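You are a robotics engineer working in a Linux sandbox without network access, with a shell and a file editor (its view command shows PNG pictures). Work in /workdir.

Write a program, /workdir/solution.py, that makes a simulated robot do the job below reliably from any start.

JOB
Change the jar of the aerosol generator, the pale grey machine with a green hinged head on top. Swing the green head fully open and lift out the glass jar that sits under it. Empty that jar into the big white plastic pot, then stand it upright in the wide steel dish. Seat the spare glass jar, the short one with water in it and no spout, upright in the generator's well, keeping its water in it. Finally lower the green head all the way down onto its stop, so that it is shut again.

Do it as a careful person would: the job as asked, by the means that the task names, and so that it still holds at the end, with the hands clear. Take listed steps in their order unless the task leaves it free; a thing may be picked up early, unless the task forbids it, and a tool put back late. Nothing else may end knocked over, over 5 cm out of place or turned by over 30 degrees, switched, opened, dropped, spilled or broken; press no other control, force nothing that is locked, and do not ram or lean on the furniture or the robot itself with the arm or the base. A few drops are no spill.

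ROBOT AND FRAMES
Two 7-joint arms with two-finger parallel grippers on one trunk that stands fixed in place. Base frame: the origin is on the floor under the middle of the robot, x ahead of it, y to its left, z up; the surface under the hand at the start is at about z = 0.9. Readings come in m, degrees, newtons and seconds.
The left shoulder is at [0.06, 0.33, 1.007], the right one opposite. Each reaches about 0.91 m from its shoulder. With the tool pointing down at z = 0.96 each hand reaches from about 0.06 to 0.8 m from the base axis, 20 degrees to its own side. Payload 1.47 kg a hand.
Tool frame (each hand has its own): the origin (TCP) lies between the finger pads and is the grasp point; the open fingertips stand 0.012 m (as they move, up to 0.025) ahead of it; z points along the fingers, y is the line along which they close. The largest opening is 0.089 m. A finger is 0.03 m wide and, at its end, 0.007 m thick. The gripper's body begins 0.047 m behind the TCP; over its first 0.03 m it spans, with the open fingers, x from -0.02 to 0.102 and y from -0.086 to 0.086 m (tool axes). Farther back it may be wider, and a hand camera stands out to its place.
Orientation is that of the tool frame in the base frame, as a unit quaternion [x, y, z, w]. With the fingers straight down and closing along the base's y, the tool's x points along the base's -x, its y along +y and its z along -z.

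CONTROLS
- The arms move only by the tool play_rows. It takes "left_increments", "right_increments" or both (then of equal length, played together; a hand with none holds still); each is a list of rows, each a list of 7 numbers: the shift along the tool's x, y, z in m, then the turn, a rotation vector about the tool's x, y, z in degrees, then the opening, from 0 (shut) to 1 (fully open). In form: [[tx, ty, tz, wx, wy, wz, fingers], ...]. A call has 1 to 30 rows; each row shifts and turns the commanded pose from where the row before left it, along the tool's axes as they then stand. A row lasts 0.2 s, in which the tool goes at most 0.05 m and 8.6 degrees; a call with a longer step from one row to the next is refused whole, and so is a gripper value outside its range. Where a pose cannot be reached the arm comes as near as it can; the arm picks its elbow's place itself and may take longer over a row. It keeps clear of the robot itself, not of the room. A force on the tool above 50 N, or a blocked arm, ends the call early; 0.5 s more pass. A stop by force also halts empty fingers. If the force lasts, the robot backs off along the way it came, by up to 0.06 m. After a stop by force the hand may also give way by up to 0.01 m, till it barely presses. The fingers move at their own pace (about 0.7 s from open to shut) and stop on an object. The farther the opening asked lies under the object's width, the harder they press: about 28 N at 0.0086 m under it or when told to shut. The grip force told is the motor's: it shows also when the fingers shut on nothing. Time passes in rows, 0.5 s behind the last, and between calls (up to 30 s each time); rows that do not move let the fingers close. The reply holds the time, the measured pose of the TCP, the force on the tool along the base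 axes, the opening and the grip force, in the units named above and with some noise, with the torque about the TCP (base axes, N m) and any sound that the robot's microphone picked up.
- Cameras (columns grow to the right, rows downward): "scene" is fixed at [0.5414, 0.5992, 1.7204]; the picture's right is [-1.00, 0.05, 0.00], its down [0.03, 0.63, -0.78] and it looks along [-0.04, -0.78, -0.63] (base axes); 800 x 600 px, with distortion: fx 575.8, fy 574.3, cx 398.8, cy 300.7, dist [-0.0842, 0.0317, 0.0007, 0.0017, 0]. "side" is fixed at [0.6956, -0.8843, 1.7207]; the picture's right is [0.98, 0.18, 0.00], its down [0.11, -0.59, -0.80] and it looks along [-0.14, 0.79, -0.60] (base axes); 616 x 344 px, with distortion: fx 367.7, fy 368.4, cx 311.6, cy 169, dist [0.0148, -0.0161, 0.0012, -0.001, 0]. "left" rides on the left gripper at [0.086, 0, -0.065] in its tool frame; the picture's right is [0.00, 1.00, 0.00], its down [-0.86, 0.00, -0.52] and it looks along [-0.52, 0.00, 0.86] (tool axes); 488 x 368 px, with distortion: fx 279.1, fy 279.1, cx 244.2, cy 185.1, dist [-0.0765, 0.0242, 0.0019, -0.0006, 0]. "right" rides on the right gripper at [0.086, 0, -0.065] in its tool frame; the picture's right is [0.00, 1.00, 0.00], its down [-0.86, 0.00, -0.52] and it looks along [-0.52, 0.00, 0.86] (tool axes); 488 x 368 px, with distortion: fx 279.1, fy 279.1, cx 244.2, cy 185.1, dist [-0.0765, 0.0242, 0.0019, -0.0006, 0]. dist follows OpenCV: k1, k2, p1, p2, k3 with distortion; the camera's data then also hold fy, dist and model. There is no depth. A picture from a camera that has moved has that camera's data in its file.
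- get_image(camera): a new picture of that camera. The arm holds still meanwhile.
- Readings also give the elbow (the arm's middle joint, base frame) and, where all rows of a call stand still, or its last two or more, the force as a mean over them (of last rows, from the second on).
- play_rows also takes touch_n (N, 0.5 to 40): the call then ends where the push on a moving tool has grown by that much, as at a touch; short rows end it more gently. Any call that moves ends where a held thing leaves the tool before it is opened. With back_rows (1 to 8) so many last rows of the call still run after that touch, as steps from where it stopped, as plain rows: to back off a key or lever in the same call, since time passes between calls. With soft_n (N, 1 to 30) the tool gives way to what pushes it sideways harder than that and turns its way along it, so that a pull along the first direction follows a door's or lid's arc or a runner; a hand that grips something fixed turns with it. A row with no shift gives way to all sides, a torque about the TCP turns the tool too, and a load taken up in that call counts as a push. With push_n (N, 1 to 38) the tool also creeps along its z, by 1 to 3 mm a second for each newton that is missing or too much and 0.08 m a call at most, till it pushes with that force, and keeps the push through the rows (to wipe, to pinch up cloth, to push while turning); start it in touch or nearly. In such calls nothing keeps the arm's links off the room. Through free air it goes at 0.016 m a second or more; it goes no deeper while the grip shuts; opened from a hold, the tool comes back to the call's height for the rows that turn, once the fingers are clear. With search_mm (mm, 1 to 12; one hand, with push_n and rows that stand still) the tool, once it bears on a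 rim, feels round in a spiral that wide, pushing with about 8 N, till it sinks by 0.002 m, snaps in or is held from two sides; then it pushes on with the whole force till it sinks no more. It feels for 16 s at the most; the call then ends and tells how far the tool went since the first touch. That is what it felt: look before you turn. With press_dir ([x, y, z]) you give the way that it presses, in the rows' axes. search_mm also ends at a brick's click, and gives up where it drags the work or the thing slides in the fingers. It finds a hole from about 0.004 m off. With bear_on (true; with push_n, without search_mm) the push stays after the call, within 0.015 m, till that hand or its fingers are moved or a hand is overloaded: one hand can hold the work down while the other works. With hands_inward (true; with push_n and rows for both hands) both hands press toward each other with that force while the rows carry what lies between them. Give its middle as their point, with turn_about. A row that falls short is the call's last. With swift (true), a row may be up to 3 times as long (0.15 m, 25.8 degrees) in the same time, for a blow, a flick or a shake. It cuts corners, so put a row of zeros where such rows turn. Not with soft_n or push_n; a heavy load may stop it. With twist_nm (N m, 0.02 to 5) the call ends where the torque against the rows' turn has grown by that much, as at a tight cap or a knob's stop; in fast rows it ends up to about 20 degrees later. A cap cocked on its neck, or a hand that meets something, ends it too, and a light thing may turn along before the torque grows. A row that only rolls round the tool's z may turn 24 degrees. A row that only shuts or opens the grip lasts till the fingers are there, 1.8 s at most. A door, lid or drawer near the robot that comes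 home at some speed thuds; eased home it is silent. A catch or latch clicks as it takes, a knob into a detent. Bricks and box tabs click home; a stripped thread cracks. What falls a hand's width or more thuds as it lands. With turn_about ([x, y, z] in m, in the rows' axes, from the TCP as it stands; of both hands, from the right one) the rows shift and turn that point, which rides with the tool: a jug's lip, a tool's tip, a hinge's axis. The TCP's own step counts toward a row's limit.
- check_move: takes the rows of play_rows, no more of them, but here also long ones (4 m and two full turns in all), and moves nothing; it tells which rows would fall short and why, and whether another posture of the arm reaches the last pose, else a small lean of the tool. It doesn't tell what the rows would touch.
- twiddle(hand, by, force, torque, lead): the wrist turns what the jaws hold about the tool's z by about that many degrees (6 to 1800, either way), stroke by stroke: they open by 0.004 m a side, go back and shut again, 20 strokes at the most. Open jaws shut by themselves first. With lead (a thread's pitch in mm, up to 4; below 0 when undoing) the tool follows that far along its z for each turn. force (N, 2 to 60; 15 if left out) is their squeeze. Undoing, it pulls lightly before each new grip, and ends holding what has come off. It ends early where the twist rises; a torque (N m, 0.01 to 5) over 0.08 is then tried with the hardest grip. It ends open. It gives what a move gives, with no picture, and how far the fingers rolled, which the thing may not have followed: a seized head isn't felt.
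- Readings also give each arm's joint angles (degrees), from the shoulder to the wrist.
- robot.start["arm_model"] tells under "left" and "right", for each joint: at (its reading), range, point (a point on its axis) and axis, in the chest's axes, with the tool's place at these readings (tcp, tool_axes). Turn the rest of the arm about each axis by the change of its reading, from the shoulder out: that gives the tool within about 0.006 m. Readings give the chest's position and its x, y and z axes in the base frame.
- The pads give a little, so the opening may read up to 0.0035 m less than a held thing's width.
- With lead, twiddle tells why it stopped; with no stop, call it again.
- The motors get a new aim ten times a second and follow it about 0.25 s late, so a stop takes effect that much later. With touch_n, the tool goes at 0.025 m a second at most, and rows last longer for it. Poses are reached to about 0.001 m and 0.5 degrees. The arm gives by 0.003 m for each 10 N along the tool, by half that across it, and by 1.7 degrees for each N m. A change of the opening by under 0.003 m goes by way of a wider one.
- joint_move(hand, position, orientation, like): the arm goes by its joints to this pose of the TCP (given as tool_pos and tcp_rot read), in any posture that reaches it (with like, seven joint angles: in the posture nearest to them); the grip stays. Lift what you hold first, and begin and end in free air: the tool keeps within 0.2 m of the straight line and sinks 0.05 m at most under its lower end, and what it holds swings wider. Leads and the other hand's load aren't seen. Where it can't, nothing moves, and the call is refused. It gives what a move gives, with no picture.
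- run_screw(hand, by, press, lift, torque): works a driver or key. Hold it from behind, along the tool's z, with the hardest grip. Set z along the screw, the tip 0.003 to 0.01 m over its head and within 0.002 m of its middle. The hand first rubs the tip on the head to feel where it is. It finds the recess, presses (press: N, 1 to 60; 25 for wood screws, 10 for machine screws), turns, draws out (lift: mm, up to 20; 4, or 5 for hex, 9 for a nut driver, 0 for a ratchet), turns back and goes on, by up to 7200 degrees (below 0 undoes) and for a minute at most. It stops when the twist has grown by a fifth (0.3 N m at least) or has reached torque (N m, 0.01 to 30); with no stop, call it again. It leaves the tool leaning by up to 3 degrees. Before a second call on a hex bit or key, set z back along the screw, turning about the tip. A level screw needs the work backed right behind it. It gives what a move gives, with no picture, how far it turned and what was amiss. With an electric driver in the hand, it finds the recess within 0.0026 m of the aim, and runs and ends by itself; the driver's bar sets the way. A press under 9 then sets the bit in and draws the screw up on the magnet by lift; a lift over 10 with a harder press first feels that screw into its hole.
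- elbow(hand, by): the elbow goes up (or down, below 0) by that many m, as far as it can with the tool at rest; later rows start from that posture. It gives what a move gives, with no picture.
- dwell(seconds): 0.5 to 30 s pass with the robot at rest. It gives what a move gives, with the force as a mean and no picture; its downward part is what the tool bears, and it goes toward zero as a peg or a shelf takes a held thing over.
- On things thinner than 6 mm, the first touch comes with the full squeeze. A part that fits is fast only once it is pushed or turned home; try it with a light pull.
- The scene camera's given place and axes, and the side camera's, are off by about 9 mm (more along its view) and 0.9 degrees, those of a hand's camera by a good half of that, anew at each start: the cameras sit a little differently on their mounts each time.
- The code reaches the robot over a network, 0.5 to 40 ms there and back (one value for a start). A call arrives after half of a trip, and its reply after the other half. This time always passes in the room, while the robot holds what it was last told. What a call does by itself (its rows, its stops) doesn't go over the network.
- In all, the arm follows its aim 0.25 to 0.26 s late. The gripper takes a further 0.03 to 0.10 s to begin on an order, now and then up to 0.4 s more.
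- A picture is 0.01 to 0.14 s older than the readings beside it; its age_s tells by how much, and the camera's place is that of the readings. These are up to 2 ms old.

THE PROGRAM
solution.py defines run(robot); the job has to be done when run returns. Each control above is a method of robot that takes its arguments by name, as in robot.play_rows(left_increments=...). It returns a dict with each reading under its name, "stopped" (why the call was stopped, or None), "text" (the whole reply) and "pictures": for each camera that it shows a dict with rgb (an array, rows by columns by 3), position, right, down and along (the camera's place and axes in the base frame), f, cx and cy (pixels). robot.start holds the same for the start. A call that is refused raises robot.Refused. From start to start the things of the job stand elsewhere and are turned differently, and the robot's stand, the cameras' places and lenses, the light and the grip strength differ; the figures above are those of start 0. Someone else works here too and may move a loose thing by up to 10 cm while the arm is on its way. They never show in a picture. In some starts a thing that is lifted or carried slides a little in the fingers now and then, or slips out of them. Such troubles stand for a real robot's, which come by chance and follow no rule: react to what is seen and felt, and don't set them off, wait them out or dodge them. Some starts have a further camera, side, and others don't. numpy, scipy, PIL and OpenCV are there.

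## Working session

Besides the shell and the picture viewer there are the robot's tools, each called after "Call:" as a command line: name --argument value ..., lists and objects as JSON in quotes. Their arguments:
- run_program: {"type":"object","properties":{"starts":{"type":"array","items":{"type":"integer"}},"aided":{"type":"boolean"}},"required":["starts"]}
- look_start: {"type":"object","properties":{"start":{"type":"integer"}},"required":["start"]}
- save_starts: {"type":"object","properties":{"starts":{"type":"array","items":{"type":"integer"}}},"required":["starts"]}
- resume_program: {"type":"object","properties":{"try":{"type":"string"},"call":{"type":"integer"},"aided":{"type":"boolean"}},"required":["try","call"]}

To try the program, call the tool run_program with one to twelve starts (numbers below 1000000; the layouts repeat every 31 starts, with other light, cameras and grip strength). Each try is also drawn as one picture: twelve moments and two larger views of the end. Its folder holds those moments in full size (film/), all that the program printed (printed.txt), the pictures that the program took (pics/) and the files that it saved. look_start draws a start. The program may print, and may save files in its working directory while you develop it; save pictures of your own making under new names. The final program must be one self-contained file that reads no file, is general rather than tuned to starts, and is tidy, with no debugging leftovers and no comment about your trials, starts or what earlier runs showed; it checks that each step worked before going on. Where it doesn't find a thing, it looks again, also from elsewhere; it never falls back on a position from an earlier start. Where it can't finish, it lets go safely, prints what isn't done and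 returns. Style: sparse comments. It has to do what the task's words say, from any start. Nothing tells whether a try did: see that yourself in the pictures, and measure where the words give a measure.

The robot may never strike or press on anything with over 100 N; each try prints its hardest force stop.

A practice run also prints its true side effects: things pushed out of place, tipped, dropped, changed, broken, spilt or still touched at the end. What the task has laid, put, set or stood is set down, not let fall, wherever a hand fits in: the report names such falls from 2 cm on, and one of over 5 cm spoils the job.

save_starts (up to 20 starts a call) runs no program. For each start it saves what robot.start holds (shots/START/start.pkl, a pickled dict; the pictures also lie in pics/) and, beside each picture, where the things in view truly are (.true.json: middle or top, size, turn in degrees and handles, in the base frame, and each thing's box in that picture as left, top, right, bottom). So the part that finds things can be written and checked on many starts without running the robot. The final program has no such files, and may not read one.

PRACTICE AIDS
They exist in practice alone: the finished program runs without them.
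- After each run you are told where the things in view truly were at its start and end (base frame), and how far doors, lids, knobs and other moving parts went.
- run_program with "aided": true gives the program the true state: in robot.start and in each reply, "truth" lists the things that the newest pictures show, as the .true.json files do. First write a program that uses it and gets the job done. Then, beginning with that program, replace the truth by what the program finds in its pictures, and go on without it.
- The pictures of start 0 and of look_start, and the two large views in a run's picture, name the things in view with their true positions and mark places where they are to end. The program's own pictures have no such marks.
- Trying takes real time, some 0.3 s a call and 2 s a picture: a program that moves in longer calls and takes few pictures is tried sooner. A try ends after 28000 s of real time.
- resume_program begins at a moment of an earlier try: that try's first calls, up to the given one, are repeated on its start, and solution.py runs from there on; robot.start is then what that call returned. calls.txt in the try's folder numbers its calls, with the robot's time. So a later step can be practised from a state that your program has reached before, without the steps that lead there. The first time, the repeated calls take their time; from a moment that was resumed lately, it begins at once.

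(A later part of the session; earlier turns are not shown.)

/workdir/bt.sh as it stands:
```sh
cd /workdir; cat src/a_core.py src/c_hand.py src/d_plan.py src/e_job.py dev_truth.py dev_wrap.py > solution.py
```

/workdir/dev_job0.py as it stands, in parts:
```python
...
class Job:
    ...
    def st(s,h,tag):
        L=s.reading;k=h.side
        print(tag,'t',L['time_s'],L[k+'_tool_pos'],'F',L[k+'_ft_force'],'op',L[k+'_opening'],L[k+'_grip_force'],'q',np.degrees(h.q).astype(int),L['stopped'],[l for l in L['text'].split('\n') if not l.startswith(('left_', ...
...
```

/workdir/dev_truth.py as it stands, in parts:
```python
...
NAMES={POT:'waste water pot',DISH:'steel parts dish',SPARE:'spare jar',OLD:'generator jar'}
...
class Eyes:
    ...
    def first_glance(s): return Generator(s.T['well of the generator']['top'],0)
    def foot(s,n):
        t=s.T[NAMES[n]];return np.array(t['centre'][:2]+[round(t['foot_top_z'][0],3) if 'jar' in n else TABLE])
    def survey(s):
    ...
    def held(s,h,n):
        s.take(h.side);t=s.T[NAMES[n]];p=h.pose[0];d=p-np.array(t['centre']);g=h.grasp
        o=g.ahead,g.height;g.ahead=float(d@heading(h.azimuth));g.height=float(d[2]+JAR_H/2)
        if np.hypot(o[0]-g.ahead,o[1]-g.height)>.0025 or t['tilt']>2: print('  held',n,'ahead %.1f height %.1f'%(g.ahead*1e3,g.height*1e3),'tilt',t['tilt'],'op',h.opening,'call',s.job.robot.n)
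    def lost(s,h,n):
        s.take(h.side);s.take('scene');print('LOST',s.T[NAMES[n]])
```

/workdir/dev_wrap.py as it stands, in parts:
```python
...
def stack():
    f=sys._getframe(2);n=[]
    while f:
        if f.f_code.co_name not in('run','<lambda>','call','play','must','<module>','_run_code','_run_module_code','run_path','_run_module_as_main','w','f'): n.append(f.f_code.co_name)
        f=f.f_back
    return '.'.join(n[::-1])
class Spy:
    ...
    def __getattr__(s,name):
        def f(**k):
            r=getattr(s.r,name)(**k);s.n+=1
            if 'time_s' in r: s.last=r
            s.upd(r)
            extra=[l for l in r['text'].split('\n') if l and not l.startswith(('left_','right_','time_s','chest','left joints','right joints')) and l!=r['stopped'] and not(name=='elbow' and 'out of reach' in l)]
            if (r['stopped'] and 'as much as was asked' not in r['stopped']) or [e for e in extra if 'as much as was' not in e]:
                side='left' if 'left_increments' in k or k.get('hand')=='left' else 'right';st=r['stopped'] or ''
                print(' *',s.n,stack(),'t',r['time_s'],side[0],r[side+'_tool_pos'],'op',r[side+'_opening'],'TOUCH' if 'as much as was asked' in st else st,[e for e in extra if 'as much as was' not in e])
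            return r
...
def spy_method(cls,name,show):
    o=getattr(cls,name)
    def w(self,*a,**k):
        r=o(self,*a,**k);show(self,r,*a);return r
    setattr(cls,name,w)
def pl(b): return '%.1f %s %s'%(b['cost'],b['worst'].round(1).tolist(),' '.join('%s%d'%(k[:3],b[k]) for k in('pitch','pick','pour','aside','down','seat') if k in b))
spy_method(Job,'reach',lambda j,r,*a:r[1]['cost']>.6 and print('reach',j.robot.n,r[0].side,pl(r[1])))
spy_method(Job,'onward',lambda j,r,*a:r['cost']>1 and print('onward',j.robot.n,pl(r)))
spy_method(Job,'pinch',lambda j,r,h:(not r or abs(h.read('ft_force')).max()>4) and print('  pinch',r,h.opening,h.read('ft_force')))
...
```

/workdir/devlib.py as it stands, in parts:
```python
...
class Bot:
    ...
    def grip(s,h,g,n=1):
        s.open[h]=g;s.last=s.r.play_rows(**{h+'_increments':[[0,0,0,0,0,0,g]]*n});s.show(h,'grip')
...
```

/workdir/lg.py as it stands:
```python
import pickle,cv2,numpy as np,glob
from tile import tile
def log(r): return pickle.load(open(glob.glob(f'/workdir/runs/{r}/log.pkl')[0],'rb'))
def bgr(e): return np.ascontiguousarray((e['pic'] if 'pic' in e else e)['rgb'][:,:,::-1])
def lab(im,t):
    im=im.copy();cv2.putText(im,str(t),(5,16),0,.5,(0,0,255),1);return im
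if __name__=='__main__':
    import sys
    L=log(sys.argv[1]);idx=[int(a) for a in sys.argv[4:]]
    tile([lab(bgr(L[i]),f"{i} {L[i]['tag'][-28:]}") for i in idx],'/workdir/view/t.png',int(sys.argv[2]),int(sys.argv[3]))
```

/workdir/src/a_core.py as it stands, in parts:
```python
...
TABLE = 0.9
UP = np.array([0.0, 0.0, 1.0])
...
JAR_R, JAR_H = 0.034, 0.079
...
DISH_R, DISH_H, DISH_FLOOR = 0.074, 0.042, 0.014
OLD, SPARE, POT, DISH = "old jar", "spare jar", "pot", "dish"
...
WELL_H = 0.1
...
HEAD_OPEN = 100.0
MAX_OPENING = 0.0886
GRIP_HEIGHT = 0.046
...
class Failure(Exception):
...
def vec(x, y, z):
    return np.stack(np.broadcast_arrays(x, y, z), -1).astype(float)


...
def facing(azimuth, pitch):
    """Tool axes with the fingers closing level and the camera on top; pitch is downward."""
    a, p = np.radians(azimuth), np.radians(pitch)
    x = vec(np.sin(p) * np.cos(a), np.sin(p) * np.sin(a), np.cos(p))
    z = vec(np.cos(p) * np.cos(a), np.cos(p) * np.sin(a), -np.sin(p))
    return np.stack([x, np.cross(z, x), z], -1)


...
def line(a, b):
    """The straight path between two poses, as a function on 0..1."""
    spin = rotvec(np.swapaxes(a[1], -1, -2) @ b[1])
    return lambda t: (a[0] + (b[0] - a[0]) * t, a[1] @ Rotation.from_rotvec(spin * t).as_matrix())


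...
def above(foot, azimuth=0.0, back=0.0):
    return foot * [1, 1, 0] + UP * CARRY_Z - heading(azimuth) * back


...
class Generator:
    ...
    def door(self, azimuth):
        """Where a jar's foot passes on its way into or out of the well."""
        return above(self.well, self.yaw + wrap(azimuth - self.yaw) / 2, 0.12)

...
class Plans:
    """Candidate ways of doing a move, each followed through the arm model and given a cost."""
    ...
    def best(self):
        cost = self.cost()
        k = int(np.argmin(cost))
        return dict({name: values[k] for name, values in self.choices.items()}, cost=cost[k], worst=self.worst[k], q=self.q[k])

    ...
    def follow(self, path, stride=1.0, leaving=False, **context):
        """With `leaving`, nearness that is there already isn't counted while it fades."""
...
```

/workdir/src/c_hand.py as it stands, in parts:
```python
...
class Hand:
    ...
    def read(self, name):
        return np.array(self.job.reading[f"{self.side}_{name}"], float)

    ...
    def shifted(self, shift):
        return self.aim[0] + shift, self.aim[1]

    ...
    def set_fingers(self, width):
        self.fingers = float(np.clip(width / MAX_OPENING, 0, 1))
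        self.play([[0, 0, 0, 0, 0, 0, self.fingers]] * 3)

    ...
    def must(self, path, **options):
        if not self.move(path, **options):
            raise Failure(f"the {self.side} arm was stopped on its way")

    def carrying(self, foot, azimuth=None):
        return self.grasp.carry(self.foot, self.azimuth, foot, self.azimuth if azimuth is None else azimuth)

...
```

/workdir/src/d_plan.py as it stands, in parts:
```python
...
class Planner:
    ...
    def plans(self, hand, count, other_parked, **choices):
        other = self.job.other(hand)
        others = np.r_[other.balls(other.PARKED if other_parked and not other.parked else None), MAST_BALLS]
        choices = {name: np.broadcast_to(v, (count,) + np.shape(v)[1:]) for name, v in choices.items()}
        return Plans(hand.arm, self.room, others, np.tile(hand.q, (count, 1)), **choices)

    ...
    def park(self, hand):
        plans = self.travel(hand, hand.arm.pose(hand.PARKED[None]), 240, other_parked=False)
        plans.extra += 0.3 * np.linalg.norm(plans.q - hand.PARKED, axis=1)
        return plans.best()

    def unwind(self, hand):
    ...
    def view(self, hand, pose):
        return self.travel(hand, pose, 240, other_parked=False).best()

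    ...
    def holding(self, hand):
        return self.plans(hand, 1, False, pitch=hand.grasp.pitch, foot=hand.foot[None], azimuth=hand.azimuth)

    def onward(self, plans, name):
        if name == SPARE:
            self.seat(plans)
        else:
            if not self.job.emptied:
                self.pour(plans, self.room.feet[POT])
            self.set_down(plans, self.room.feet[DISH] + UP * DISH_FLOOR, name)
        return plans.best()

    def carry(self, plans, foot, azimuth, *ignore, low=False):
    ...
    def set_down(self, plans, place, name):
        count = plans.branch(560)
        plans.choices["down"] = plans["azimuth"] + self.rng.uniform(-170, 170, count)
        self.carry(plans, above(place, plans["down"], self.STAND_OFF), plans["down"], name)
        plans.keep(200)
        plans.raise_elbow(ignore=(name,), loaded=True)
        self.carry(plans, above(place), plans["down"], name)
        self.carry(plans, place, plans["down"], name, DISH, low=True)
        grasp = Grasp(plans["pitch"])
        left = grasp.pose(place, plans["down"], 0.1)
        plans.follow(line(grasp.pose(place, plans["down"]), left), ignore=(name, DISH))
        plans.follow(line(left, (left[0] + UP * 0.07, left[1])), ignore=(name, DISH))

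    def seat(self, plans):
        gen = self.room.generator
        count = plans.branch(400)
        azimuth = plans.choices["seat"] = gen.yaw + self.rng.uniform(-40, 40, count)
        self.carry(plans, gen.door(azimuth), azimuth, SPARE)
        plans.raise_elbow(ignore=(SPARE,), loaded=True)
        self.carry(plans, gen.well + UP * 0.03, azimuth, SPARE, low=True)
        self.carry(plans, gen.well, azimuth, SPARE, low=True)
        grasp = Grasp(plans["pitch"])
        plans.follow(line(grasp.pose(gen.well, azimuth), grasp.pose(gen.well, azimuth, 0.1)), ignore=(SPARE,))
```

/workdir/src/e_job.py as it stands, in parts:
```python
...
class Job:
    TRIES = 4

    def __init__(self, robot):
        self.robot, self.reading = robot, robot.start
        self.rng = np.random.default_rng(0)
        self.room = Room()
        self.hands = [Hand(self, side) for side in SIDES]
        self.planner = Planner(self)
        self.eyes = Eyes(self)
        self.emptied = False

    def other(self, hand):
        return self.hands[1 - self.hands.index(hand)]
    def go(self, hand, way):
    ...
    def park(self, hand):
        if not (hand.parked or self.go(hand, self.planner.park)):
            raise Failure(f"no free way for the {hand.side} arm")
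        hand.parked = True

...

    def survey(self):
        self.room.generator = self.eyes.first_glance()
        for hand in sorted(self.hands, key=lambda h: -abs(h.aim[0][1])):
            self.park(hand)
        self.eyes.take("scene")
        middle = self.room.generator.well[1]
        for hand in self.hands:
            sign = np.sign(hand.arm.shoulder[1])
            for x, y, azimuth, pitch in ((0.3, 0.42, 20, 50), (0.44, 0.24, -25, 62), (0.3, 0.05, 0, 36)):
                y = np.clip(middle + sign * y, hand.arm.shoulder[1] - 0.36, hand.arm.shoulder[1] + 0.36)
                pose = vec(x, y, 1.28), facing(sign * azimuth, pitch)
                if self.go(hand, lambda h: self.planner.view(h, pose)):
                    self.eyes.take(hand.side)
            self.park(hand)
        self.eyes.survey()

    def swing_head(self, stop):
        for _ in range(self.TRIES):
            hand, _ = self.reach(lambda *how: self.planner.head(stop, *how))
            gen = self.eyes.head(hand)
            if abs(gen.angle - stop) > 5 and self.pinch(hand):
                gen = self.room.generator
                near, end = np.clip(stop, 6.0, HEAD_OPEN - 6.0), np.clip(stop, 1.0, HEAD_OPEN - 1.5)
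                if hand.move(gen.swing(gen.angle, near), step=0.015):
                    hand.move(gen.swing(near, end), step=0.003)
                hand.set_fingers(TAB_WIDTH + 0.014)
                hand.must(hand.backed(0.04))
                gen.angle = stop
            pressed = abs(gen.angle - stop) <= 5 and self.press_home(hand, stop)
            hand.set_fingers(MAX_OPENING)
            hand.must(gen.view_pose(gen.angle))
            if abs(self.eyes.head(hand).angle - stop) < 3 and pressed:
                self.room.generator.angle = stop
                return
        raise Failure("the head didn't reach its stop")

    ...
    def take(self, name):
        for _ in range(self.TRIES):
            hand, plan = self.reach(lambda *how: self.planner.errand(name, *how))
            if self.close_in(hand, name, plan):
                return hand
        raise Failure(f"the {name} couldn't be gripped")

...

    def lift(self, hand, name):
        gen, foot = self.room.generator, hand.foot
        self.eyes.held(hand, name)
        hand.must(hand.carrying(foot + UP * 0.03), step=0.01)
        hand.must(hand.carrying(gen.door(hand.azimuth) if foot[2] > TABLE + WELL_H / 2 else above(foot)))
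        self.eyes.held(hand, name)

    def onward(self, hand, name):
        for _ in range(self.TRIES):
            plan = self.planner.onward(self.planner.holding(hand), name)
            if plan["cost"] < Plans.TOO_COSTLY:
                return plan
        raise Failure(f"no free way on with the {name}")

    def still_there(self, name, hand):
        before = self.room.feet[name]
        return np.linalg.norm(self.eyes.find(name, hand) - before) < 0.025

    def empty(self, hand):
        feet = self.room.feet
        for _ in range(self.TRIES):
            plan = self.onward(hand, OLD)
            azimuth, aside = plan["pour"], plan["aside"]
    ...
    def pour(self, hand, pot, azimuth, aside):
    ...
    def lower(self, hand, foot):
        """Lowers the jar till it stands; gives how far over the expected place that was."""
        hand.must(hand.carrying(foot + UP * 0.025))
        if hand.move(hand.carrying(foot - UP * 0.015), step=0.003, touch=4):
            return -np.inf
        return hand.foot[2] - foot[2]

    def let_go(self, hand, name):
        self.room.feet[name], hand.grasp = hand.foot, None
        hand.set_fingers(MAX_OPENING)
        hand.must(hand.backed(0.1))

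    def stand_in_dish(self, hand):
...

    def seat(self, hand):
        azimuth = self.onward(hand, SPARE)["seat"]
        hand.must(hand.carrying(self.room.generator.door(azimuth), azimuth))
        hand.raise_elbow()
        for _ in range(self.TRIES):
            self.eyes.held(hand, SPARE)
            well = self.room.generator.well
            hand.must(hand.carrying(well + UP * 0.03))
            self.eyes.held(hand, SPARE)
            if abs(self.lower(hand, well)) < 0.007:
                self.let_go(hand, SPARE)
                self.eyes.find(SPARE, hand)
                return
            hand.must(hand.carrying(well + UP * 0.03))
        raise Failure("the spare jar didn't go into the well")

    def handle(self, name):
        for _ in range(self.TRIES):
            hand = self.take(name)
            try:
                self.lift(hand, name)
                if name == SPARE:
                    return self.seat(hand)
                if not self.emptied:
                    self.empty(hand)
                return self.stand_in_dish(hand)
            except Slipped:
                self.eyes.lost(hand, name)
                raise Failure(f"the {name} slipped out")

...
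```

View /workdir/view/t.png

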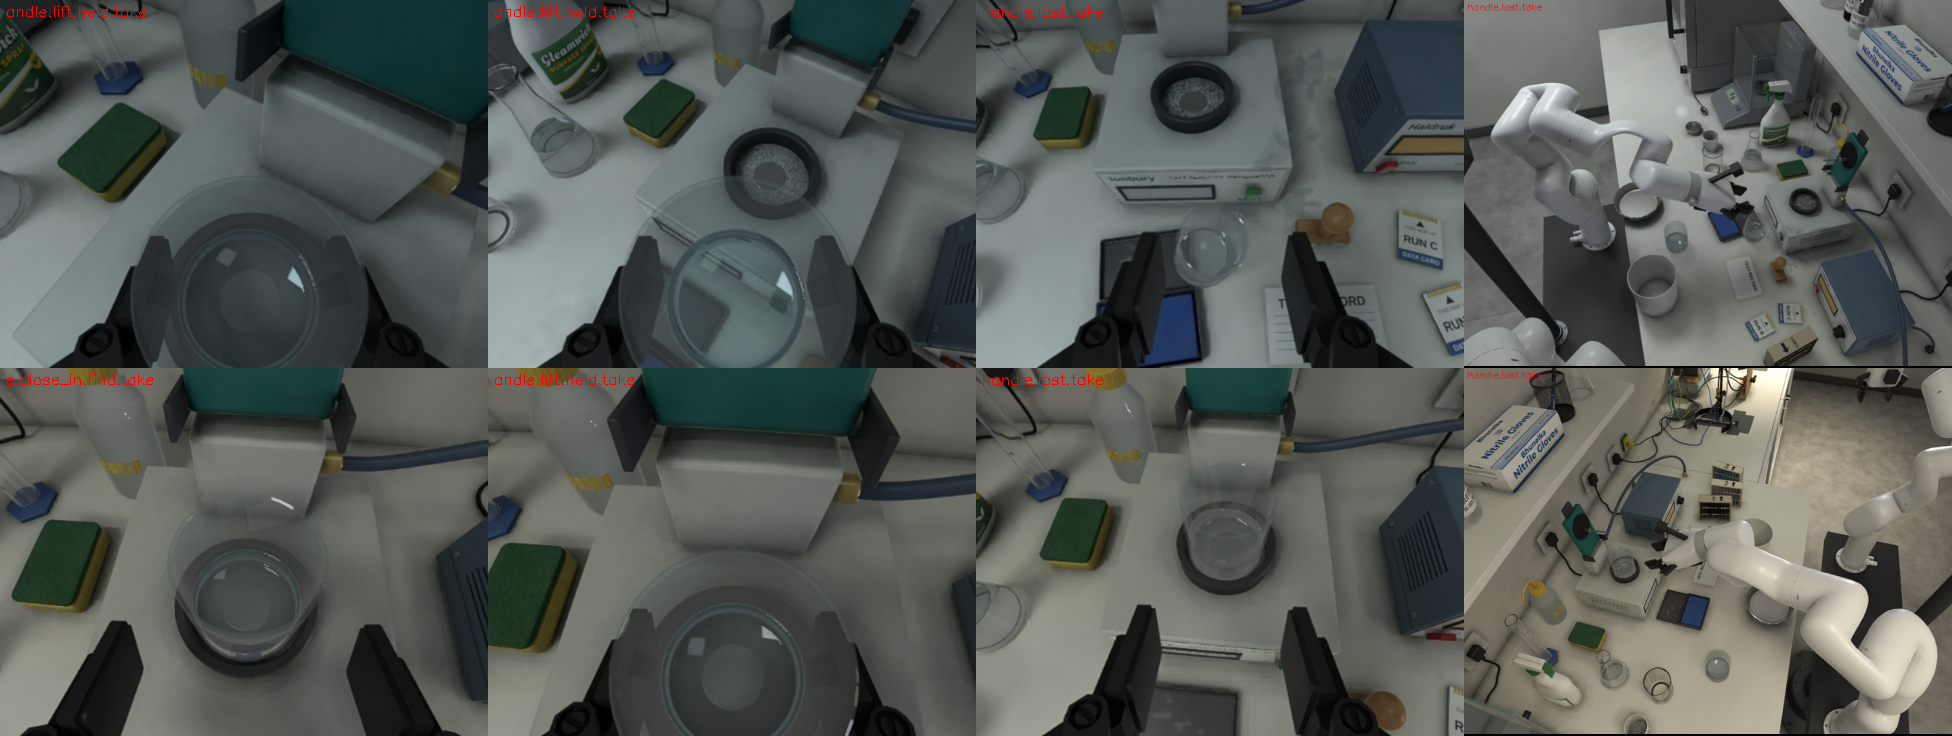

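```bash
cd /workdir; for r in 006_start13 006_start27 006_start22 006_start12 005_start0; do echo == $r; grep -v '^ *File\|^    \|Traceback' runs/$r/printed.txt | tail -9 | cut -c1-330; done; cat runs/014_start22/printed.txt runs/015_start6/printed.txt | cut -c1-200
```

```text
== 006_start13
   held old_lifted jar in tool [-0.0084  0.0001  0.0086] tilt 0 op 0.0676
   held old_door jar in tool [-0.0083  0.0001  0.0091] tilt 0 op 0.0676
full t 91.0 [0.5841, 0.1028, 1.127] F [-0.1, -0.7, -1.8] op 0.0676 21.5 q [-68 -43  95 100  16  24  32] None []
   held old_over jar in tool [-0.0079 -0.0001  0.0092] tilt 0 op 0.0676
poured t 113.3 [0.2179, -0.0443, 1.1226] F [-0.3, 0.0, -0.5] op 0.0676 21.9 q [ 52  12 -27 105  52 139 -13] None []
emptied t 122.7 [0.1988, -0.0656, 1.126] F [-0.6, -0.1, -1.4] op 0.0666 21.9 q [ 52 -58 -19 151  40  68 -81] None []
   held old_emptied jar in tool [-0.0092 -0.0002  0.0079] tilt 0 op 0.0666
  STOP None ['right hand out of reach, approached as far as the arm can: row 7 (row 7: the arm would meet the other arm; short by 0.013 m and 0.0 degrees)'] [ 0.0081 -0.0098  0.0141] [ 0.5 -0.6 -0.8]
<run_path>.Failure: the right arm was stopped on its way
== 006_start27
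   held old_door jar in tool [-0.009  -0.0004  0.009 ] tilt 0 op 0.0678
full t 81.5 [0.6813, 0.1051, 1.1268] F [0.4, 0.7, -1.7] op 0.0678 24.1 q [-87 -18 103 109 -29  15  55] None []
   held old_over jar in tool [-0.0096  0.0002  0.0089] tilt 0 op 0.0678
poured t 103.8 [0.4675, -0.1103, 1.1247] F [0.3, -0.4, -1.1] op 0.0678 24.3 q [ -6  14  79 109 -88  73 -38] None []
emptied t 113.1 [0.4917, -0.0924, 1.1276] F [0.9, -0.1, -1.1] op 0.0666 23.8 q [-31  70 104  94 -28  58 -48] None []
   held old_emptied jar in tool [-0.0103  0.0005  0.0072] tilt 0 op 0.0666
   held old_dish jar in tool [-0.0108 -0.0003  0.0074] tilt 0 op 0.0666
  STOP stopped in row 2 (left hand): the arm was blocked (forearm on something outside); the commanded pose is now the measured one [] [-0.0039 -0.0015  0.0303] [ 0.5 -0.1 -1. ]
<run_path>.Failure: the left arm was stopped on its way
== 006_start22
  plan travel cost 13.09 [1.03 0.   0.   0.  ] {} [ -41  -53  -12   80    0   85 -122]
JM DIFF [   4.  -45.  -19.   90.   -8.  100. -140.] [   6.  -46.  -19.   90.   -9.  100. -139.]
JM DIFF [-32. -55.  -6. 100.   7.  82. -71.] [-30. -55.  -6. 100.   5.  82. -70.]
JM DIFF [  6. -58.  -8. 120.  -6.  76.  -2.] [-53. -58.   7. 118.  35.  87. -38.]
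JM DIFF [-51. -33.  16.  94.   9.  88.  -1.] [-47. -33.  15.  94.   7.  88.  -0.]
JM DIFF [-70. -25.   0.  85.   0. 115.   0.] [-48. -33.  14.  93.   7.  92.  -2.]
<run_path>.Failure: the left arm was stopped on its way
== 006_start12
  STOP stopped in row 2 (left hand): the force on the tool changed by as much as was asked; the commanded pose now lies on the row's line, as far along as the tool got [] [-0.0175 -0.001  -0.0016] [-1.3  0.3  0.5]
at tab t 169.1 [0.8876, 0.159, 1.2405] F [-1.0, -0.7, 0.6] op 0.0555 0.1 q [ 37  57 -59  58   0 -14  46] None []
pinched t 170.6 [0.8873, 0.1606, 1.2411] F [-0.4, 1.6, 2.7] op 0.0312 1.0 q [ 37  58 -60  58   1 -14  46] None []
swung t 175.6 [0.7159, 0.1616, 1.0999] F [-0.9, -0.6, 0.7] op 0.031 0.3 q [ 79  37 -74 120  -1 -27  37] None []
released t 176.9 [0.7159, 0.1616, 1.0999] F [0.1, 0.1, 0.6] op 0.05 0.1 q [ 79  37 -74 120  -1 -27  37] None []
HEAD rel 99.9
HEAD back 99.9
pressed t 184.9 [0.7286, 0.1613, 1.1185] F [-0.2, -0.3, 0.4] op 0.0 20.7 q [ 74  23 -66 111  -6  -4  29] None []
HEAD 99.9
== 005_start0
   held spare_up jar in tool [-0.0099  0.0003  0.0097] tilt 0 op 0.0677
   held spare_door jar in tool [-0.0096  0.0004  0.0094] tilt 0 op 0.0677
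   held spare_over jar in tool [-0.0095  0.0002  0.009 ] tilt 0 op 0.0677
seated t 159.9 [0.7518, -0.0897, 1.053] F [0.6, 0.5, 0.0] op 0.0677 28.3 q [  -3   79  100   70 -131   72   60] None []
let go t 161.2 [0.7519, -0.0896, 1.053] F [0.4, -0.6, -1.0] op 0.0888 0.1 q [  -3   79  100   70 -131   72   60] None []
   MOVED spare jar [0.754, -0.091, 1.07] [0.754, -0.09, 1.039] 0 t 161.2
   {'name': 'spare jar', 'centre': [0.754, -0.09, 1.039], 'size': [0.068, 0.068, 0.079], 'yaw': -29.0, 'tilt': 0, 'foot_top_z': [1.0, 1.079]}
  plan right cost 0.14 [0. 0. 0. 0.] {} [-94 -41  97 104   9 -14  31]
Refused: it found no way there; nothing moved
 * 2 survey.park.go.travel.raise_elbow t 6.7 l [0.2909, 0.5448, 1.2764] op 0.089  ['left hand out of reach, approached as far as the arm can: row 1']
 * 4 survey.park.go.travel.raise_elbow t 11.4 l [0.1568, 0.5922, 1.2937] op 0.089  ['left hand out of reach, approached as far as the arm can: row 1']
 * 6 survey.park.go.travel.raise_elbow t 18.0 r [0.1414, -0.4981, 1.2868] op 0.0886  ['right hand out of reach, approached as far as the arm can: row 1']
 * 8 survey.park.go.travel.raise_elbow t 22.8 r [0.1548, -0.5922, 1.2941] op 0.0886  ['right hand out of reach, approached as far as the arm can: row 1']
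 * 11 survey.go.travel.raise_elbow t 28.6 l [0.2006, 0.2788, 1.2705] op 0.089  ['left hand out of reach, approached as far as the arm can: row 1']
 * 13 survey.go.travel.raise_elbow t 31.5 l [0.3, 0.0813, 1.2795] op 0.089  ['left hand out of reach, approached as far as the arm can: row 1']
 * 16 survey.go.travel.raise_elbow t 33.8 l [0.3716, 0.0474, 1.2598] op 0.089  ['left hand out of reach, approached as far as the arm can: row 1']
 * 18 survey.go.travel.raise_elbow t 36.7 l [0.4407, -0.0275, 1.2807] op 0.089  ['left hand out of reach, approached as far as the arm can: row 1']
 * 21 survey.go.travel.raise_elbow t 39.8 l [0.3557, -0.0186, 1.2779] op 0.089  ['left hand out of reach, approached as far as the arm can: row 1']
 * 23 survey.go.travel.raise_elbow t 42.3 l [0.3019, -0.029, 1.2813] op 0.089  ['left hand out of reach, approached as far as the arm can: row 1']
 * 26 survey.park.go.travel.raise_elbow t 46.0 l [0.4549, 0.1724, 1.3039] op 0.089  ['left hand out of reach, approached as far as the arm can: row 1']
 * 28 survey.park.go.travel.raise_elbow t 51.8 l [0.1549, 0.5922, 1.2935] op 0.089  ['left hand out of reach, approached as far as the arm can: row 1']
 * 30 survey.go.travel.raise_elbow t 55.3 r [0.2327, -0.6495, 1.2851] op 0.0886  ['right hand out of reach, approached as far as the arm can: row 1']
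 * 32 survey.go.travel.raise_elbow t 58.0 r [0.2998, -0.6898, 1.2807] op 0.0886  ['right hand out of reach, approached as far as the arm can: row 1']
!! MOVED memory card [0.48, -0.63, 0.902] [0.57, -0.615, 0.902] 0 t 60.2 call 34
!! MOVED memory card [0.57, -0.615, 0.902] [0.48, -0.63, 0.902] 0 t 61.0 call 35
!! MOVED memory card [0.48, -0.63, 0.902] [0.57, -0.615, 0.902] 0 t 61.0 call 35
 * 35 survey.go.travel.raise_elbow t 61.0 r [0.3682, -0.6429, 1.2821] op 0.0886  ['right hand out of reach, approached as far as the arm can: row 1']
!! MOVED memory card [0.57, -0.615, 0.902] [0.48, -0.63, 0.902] 0 t 62.9 call 36
!! MOVED memory card [0.48, -0.63, 0.902] [0.57, -0.615, 0.902] 0 t 62.9 call 36
!! MOVED memory card [0.57, -0.615, 0.902] [0.48, -0.63, 0.902] 0 t 63.7 call 37
!! MOVED memory card [0.48, -0.63, 0.902] [0.57, -0.615, 0.902] 0 t 63.7 call 37
 * 37 survey.go.travel.raise_elbow t 63.7 r [0.4392, -0.5798, 1.2799] op 0.0886  ['right hand out of reach, approached as far as the arm can: row 1']
!! MOVED memory card [0.57, -0.615, 0.902] [0.48, -0.63, 0.902] 0 t 63.7 call 38
!! MOVED memory card [0.48, -0.63, 0.902] [0.57, -0.615, 0.902] 0 t 63.7 call 38
!! MOVED memory card [0.57, -0.615, 0.902] [0.48, -0.63, 0.902] 0 t 66.5 call 39
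!! MOVED memory card [0.48, -0.63, 0.902] [0.57, -0.615, 0.902] 0 t 66.5 call 39
!! MOVED memory card [0.57, -0.615, 0.902] [0.48, -0.63, 0.902] 0 t 67.3 call 40
!! MOVED memory card [0.48, -0.63, 0.902] [0.57, -0.615, 0.902] 0 t 67.3 call 40
 * 40 survey.go.travel.raise_elbow t 67.3 r [0.4503, -0.4899, 1.2909] op 0.0886  ['right hand out of reach, approached as far as the arm can: row 1']
 * 42 survey.go.travel.raise_elbow t 70.3 r [0.301, -0.3896, 1.2803] op 0.0886  ['right hand out of reach, approached as far as the arm can: row 1']
!! MOVED memory card [0.57, -0.615, 0.902] [0.48, -0.63, 0.902] 0 t 72.9 call 44
 * 45 survey.park.go.travel.raise_elbow t 73.9 r [0.2888, -0.5794, 1.2907] op 0.0886  ['right hand out of reach, approached as far as the arm can: row 1']
 * 47 survey.park.go.travel.raise_elbow t 77.4 r [0.1546, -0.5913, 1.2948] op 0.0886  ['right hand out of reach, approached as far as the arm can: row 1']
!! MOVED memory card [0.48, -0.63, 0.902] [0.57, -0.615, 0.902] 0 t 80.7 call 48
!! MOVED memory card [0.57, -0.615, 0.902] [0.48, -0.63, 0.902] 0 t 81.6 call 49
!! MOVED memory card [0.48, -0.63, 0.902] [0.57, -0.615, 0.902] 0 t 81.6 call 49
 * 49 swing_head.reach.travel.raise_elbow t 81.6 r [0.3772, -0.5367, 1.2669] op 0.0886  ['right hand out of reach, approached as far as the arm can: row 1']
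 * 51 swing_head.reach.travel.raise_elbow t 85.5 r [0.5666, -0.3407, 1.1693] op 0.0886  ['right hand out of reach, approached as far as the arm can: row 1']
reach 51 right 0.1 [0.0, 0.0, 0.0, 0.0] 
  pinch True 0.0358 [-0.8 -0.5  0.3]
 * 64 swing_head.press_home.move t 106.2 r [0.784, -0.3405, 1.2342] op 0.0 TOUCH []
  press True
 * 71 handle.take.reach.travel.raise_elbow t 119.5 r [0.6775, -0.2932, 1.2396] op 0.0888  ['right hand out of reach, approached as far as the arm can: row 1']
 * 73 handle.take.reach.travel.raise_elbow t 122.4 r [0.6291, -0.2946, 1.2048] op 0.0888  ['right hand out of reach, approached as far as the arm can: row 1']
reach 74 right 0.1 [0.0, 0.0, 0.0, 0.0] pit32 pic-31 pou-93 asi-26 dow-79
  held old jar ahead -2.6 height 52.6 tilt 0 op 0.0672
  held old jar ahead -3.1 height 52.0 tilt 0 op 0.0672
!! MOVED memory card [0.57, -0.615, 0.902] [0.48, -0.63, 0.902] 0 t 142.3 call 84
!! MOVED memory card [0.48, -0.63, 0.902] [0.57, -0.615, 0.902] 0 t 142.3 call 84
!! MOVED memory card [0.57, -0.615, 0.902] [0.48, -0.63, 0.902] 0 t 143.1 call 85
!! MOVED memory card [0.48, -0.63, 0.902] [0.57, -0.615, 0.902] 0 t 143.1 call 85
 * 85 handle.empty.raise_elbow t 143.1 r [0.3486, -0.4281, 1.1272] op 0.0672  ['right hand out of reach, approached as far as the arm can: row 1']
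!! MOVED memory card [0.57, -0.615, 0.902] [0.48, -0.63, 0.902] 0 t 143.1 call 86
!! MOVED memory card [0.48, -0.63, 0.902] [0.57, -0.615, 0.902] 0 t 143.1 call 86
!! MOVED memory card [0.57, -0.615, 0.902] [0.48, -0.63, 0.902] 0 t 144.8 call 87
!! MOVED memory card [0.48, -0.63, 0.902] [0.57, -0.615, 0.902] 0 t 144.8 call 87
!! MOVED memory card [0.57, -0.615, 0.902] [0.48, -0.63, 0.902] 0 t 144.8 call 88
!! MOVED memory card [0.48, -0.63, 0.902] [0.57, -0.615, 0.902] 0 t 144.8 call 88
!! MOVED memory card [0.57, -0.615, 0.902] [0.48, -0.63, 0.902] 0 t 147.8 call 89
!! MOVED memory card [0.48, -0.63, 0.902] [0.57, -0.615, 0.902] 0 t 147.8 call 89
!! MOVED memory card [0.57, -0.615, 0.902] [0.48, -0.63, 0.902] 0 t 154.3 call 90
!! MOVED memory card [0.48, -0.63, 0.902] [0.57, -0.615, 0.902] 0 t 154.3 call 90
!! MOVED memory card [0.57, -0.615, 0.902] [0.48, -0.63, 0.902] 0 t 155.4 call 91
!! MOVED memory card [0.48, -0.63, 0.902] [0.57, -0.615, 0.902] 0 t 155.4 call 91
!! MOVED memory card [0.57, -0.615, 0.902] [0.48, -0.63, 0.902] 0 t 158.9 call 92
!! MOVED memory card [0.48, -0.63, 0.902] [0.57, -0.615, 0.902] 0 t 158.9 call 92
!! MOVED memory card [0.57, -0.615, 0.902] [0.48, -0.63, 0.902] 0 t 164.0 call 93
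!! MOVED memory card [0.48, -0.63, 0.902] [0.57, -0.615, 0.902] 0 t 164.0 call 93
!! MOVED memory card [0.57, -0.615, 0.902] [0.48, -0.63, 0.902] 0 t 164.7 call 94
!! MOVED memory card [0.48, -0.63, 0.902] [0.57, -0.615, 0.902] 0 t 164.7 call 94
!! MOVED memory card [0.57, -0.615, 0.902] [0.48, -0.63, 0.902] 0 t 164.7 call 95
!! MOVED memory card [0.48, -0.63, 0.902] [0.57, -0.615, 0.902] 0 t 164.7 call 95
  held old jar ahead -3.3 height 52.3 tilt 0 op 0.0672
 * 97 handle.stand_in_dish.raise_elbow t 170.5 r [0.3032, -0.184, 1.1256] op 0.0668  ['right hand out of reach, approached as far as the arm can: row 1']
!! MOVED memory card [0.57, -0.615, 0.902] [0.48, -0.63, 0.902] 0 t 174.4 call 100
 * 103 handle.stand_in_dish.lower.move t 178.2 r [0.3217, -0.272, 0.9664] op 0.0668 TOUCH []
  lower 0.1 mm
 * 110 handle.take.reach.travel.raise_elbow t 196.2 r [0.4243, -0.2107, 1.1618] op 0.0889  ['right hand out of reach, approached as far as the arm can: row 1']
 * 112 handle.take.reach.travel.raise_elbow t 199.5 r [0.323, -0.1183, 1.0957] op 0.0889  ['right hand out of reach, approached as far as the arm can: row 1']
reach 113 right 0.1 [0.0, 0.0, 0.0, 0.0] pit26 pic138 sea32
  held spare jar ahead -2.6 height 51.0 tilt 0 op 0.0676
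  held spare jar ahead -3.2 height 78.1 tilt 0 op 0.0676
!! MOVED memory card [0.48, -0.63, 0.902] [0.57, -0.615, 0.902] 0 t 217.3 call 123
!! MOVED memory card [0.57, -0.615, 0.902] [0.48, -0.63, 0.902] 0 t 217.3 call 123
!! MOVED memory card [0.48, -0.63, 0.902] [0.57, -0.615, 0.902] 0 t 218.1 call 124
!! MOVED memory card [0.57, -0.615, 0.902] [0.48, -0.63, 0.902] 0 t 218.1 call 124
 * 124 handle.seat.raise_elbow t 218.1 r [0.5874, -0.3761, 1.1525] op 0.0676  ['right hand out of reach, approached as far as the arm can: row 1']
!! MOVED memory card [0.48, -0.63, 0.902] [0.57, -0.615, 0.902] 0 t 218.1 call 125
!! MOVED memory card [0.57, -0.615, 0.902] [0.48, -0.63, 0.902] 0 t 218.1 call 125
  held spare jar ahead -3.3 height 78.0 tilt 0 op 0.0676
  held spare jar ahead -2.5 height 78.6 tilt 1 op 0.0673
 * 129 handle.seat.lower.move t 224.0 r [0.7023, -0.3422, 1.0793] op 0.0673 TOUCH []
  lower 0.7 mm
!! MOVED memory card [0.48, -0.63, 0.902] [0.57, -0.615, 0.902] 0 t 228.4 call 132
 * 135 swing_head.reach.travel.raise_elbow t 232.6 r [0.6396, -0.4028, 1.3195] op 0.0883  ['right hand out of reach, approached as far as the arm can: row 1']
 * 137 swing_head.reach.travel.raise_elbow t 235.1 r [0.6742, -0.3401, 1.2341] op 0.0883  ['right hand out of reach, approached as far as the arm can: row 1']
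reach 137 right 0.0 [0.0, 0.0, 0.0, 0.0] 
  pinch True 0.0362 [-0.4 -2.4  0.2]
 * 151 swing_head.press_home.move t 259.7 r [0.6281, -0.34, 1.1219] op 0.0 TOUCH ['heard: thud']
  press True
!! MOVED memory card [0.57, -0.615, 0.902] [0.48, -0.63, 0.902] 0 t 269.0 call 157
!! MOVED memory card [0.48, -0.63, 0.902] [0.57, -0.615, 0.902] 0 t 269.0 call 157
!! MOVED memory card [0.57, -0.615, 0.902] [0.48, -0.63, 0.902] 0 t 269.9 call 158
!! MOVED memory card [0.48, -0.63, 0.902] [0.57, -0.615, 0.902] 0 t 269.9 call 158
 * 158 park.go.travel.raise_elbow t 269.9 r [0.4708, -0.5184, 1.2986] op 0.0887  ['right hand out of reach, approached as far as the arm can: row 1']
 * 160 park.go.travel.raise_elbow t 273.4 r [0.1565, -0.591, 1.2963] op 0.0887  ['right hand out of reach, approached as far as the arm can: row 1']
cpu 28 pics 31
  held old jar ahead -3.5 height 49.9 tilt 4 op 0.0664 call 97
  lower 9.1 mm
 * 155 swing_head.press_home.move t 268.9 r [0.6293, -0.2399, 1.1216] op 0.0 TOUCH ['heard: thud']
cpu 33 pics 31
```

```bash
cd /workdir
python - <<'E'
import re
s=open('src/e_job.py').read()
a=s.index("    def survey(self):");b=s.index("    def swing_head")
s=s[:a]+'''    def survey(self):
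        for hand in sorted(self.hands, key=lambda h: -abs(h.aim[0][1])):
            self.park(hand)
        self.eyes.take("scene")
        well = self.room.generator.well
        for hand in self.hands:
            middle = hand.arm.shoulder[1]
            sign = np.sign(middle)
            for x, y, z, azimuth, pitch in self.VIEWS:
                y = np.clip(well[1] + sign * y, middle - 0.38, middle + 0.38)
                pose = vec(well[0] + x, y, z), facing(sign * azimuth, pitch)
                if self.go(hand, lambda h: self.planner.view(h, pose)):
                    self.eyes.take(hand.side)
            self.park(hand)
        self.eyes.survey()

'''+s[b:]
s=s.replace("    TRIES = 4\n","""    TRIES = 4
    # Where a hand looks from: place from the well (y to the hand's own side), height, azimuth, pitch.
    VIEWS = ((-0.5, 0.42, 1.28, -5, 40), (-0.3, 0.3, 1.28, -40, 55), (-0.46, 0.16, 1.28, 25, 48),
             (-0.44, 0.05, 1.18, 5, 15))
""")
a=s.index("    def lift(self");b=s.index("    def onward")
s=s[:a]+'''    def lift(self, hand, name):
        """Lifts the jar clear; one that has slid far in the fingers is put back for a new grip."""
        foot = hand.foot
        in_well = foot[2] > TABLE + WELL_H / 2
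        self.eyes.held(hand, name)
        hand.must(hand.carrying(foot + UP * 0.03), step=0.01)
        hand.must(hand.carrying(self.room.generator.door(hand.azimuth) if in_well else above(foot)), step=0.02)
        if self.well_held(hand, name):
            return True
        if in_well:
            self.seat(hand, name)
        else:
            hand.must(hand.carrying(above(foot)))
            self.lower(hand, foot)
            self.let_go(hand, name)
        return False

    def well_held(self, hand, name):
        self.eyes.held(hand, name)
        return hand.grasp.height < GRIP_HEIGHT + 0.016

'''+s[b:]
s=s.replace('''    def seat(self, hand):
        azimuth = self.onward(hand, SPARE)["seat"]
''','''    def seat(self, hand, name):
        azimuth = self.planned(lambda: self.planner.seat(self.planner.holding(hand), name))["seat"]
''')
a=s.index("    def seat(self");b=s.index("    def handle")
s=s[:a]+s[a:b].replace("SPARE","name").replace('"the spare jar didn\'t','f"the {name} didn\'t')+s[b:]
a=s.index("    def onward");b=s.index("    def still_there")
s=s[:a]+'''    def planned(self, way):
        for _ in range(self.TRIES):
            plan = way()
            if plan["cost"] < Plans.TOO_COSTLY:
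                return plan
        raise Failure("no free way on with the jar")

    def onward(self, hand, name):
        return self.planned(lambda: self.planner.onward(self.planner.holding(hand), name))

'''+s[b:]
a=s.index("    def handle")
s=s[:a]+'''    def in_place(self, name):
        feet = self.room.feet
        if name == SPARE:
            return np.linalg.norm(feet[SPARE] - self.room.generator.well) < 0.008
        return self.emptied and np.linalg.norm(feet[OLD] - feet[DISH] - UP * DISH_FLOOR) < 0.02

    def handle(self, name):
        for _ in range(self.TRIES):
            hand = self.take(name)
            try:
                if not self.lift(hand, name):
                    hand.must(hand.shifted(UP * 0.05))
                elif name == SPARE:
                    self.seat(hand, name)
                else:
                    if not self.emptied:
                        self.empty(hand)
                    self.stand_in_dish(hand)
            except Slipped:
                hand.set_fingers(MAX_OPENING)
                self.eyes.lost(hand, name)
            if self.in_place(name):
                return
        raise Failure(f"the {name} didn't get to its place")

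    def run(self):
        self.room.generator = self.eyes.first_glance()
        self.survey()
        self.swing_head(HEAD_OPEN)
        self.handle(OLD)
        self.handle(SPARE)
        self.swing_head(0.0)
        for hand in self.hands:
            self.park(hand)
'''
open('src/e_job.py','w').write(s)
s=open('src/d_plan.py').read()
s=s.replace('''            self.seat(plans)
        else:
            if not self.job.emptied:
                self.pour(plans, self.room.feet[POT])
            self.set_down(plans, self.room.feet[DISH] + UP * DISH_FLOOR, name)
        return plans.best()
''','''            return self.seat(plans, name)
        if not self.job.emptied:
            self.pour(plans, self.room.feet[POT])
        return self.set_down(plans, self.room.feet[DISH] + UP * DISH_FLOOR, name)
''')
s=s.replace('''        plans.follow(line(left, (left[0] + UP * 0.07, left[1])), ignore=(name, DISH))
''','''        plans.follow(line(left, (left[0] + UP * 0.07, left[1])), ignore=(name, DISH))
        return plans.best()
''')
a=s.index("    def seat(self")
s=s[:a]+s[a:].replace("def seat(self, plans)","def seat(self, plans, name)").replace("SPARE","name")+"        return plans.best()\n"
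open('src/d_plan.py','w').write(s)
s=open('dev_truth.py').read()
s=s.replace("return np.array(t['centre'][:2]+[round(t['foot_top_z'][0],3) if 'jar' in n else TABLE])","return np.array(t['centre'][:2]+[t['centre'][2]-JAR_H/2+.0005 if 'jar' in n else TABLE])")
s=s.replace("print('LOST',s.T[NAMES[n]])","""t=s.T[NAMES[n]];print('LOST',n,t['centre'],'tilt',t['tilt'],'from',h.pose[0]);s.job.survey()
        if s.T[NAMES[n]]['tilt']>25: raise Failure('lying')""")
open('dev_truth.py','w').write(s)
s=open('dev_wrap.py').read()
s=s.replace("spy_method(Job,'onward',lambda j,r,*a:r['cost']>1 and","spy_method(Job,'planned',lambda j,r,*a:r['cost']>2.5 and").replace("r[1]['cost']>.6","r[1]['cost']>2.5")
s=s.replace("if (r['stopped'] and 'as much as was asked' not in r['stopped']) or [e for e in extra if 'as much as was' not in e]:","if (r['stopped'] and 'as much as was asked' not in r['stopped']) or [e for e in extra if 'as much as was' not in e and 'press_home' not in stack()]:")
s=s.replace("'TOUCH' if 'as much as was asked' in st else st,","'TOUCH' if 'as much as was asked' in st else st[:75],")
open('dev_wrap.py','w').write(s)
E
sh bt.sh; python -c "import solution"; df -h . | tail -1; du -sh runs
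```

```text
/dev/vda        252G  1.9G   80G   3% /
352M	runs
```

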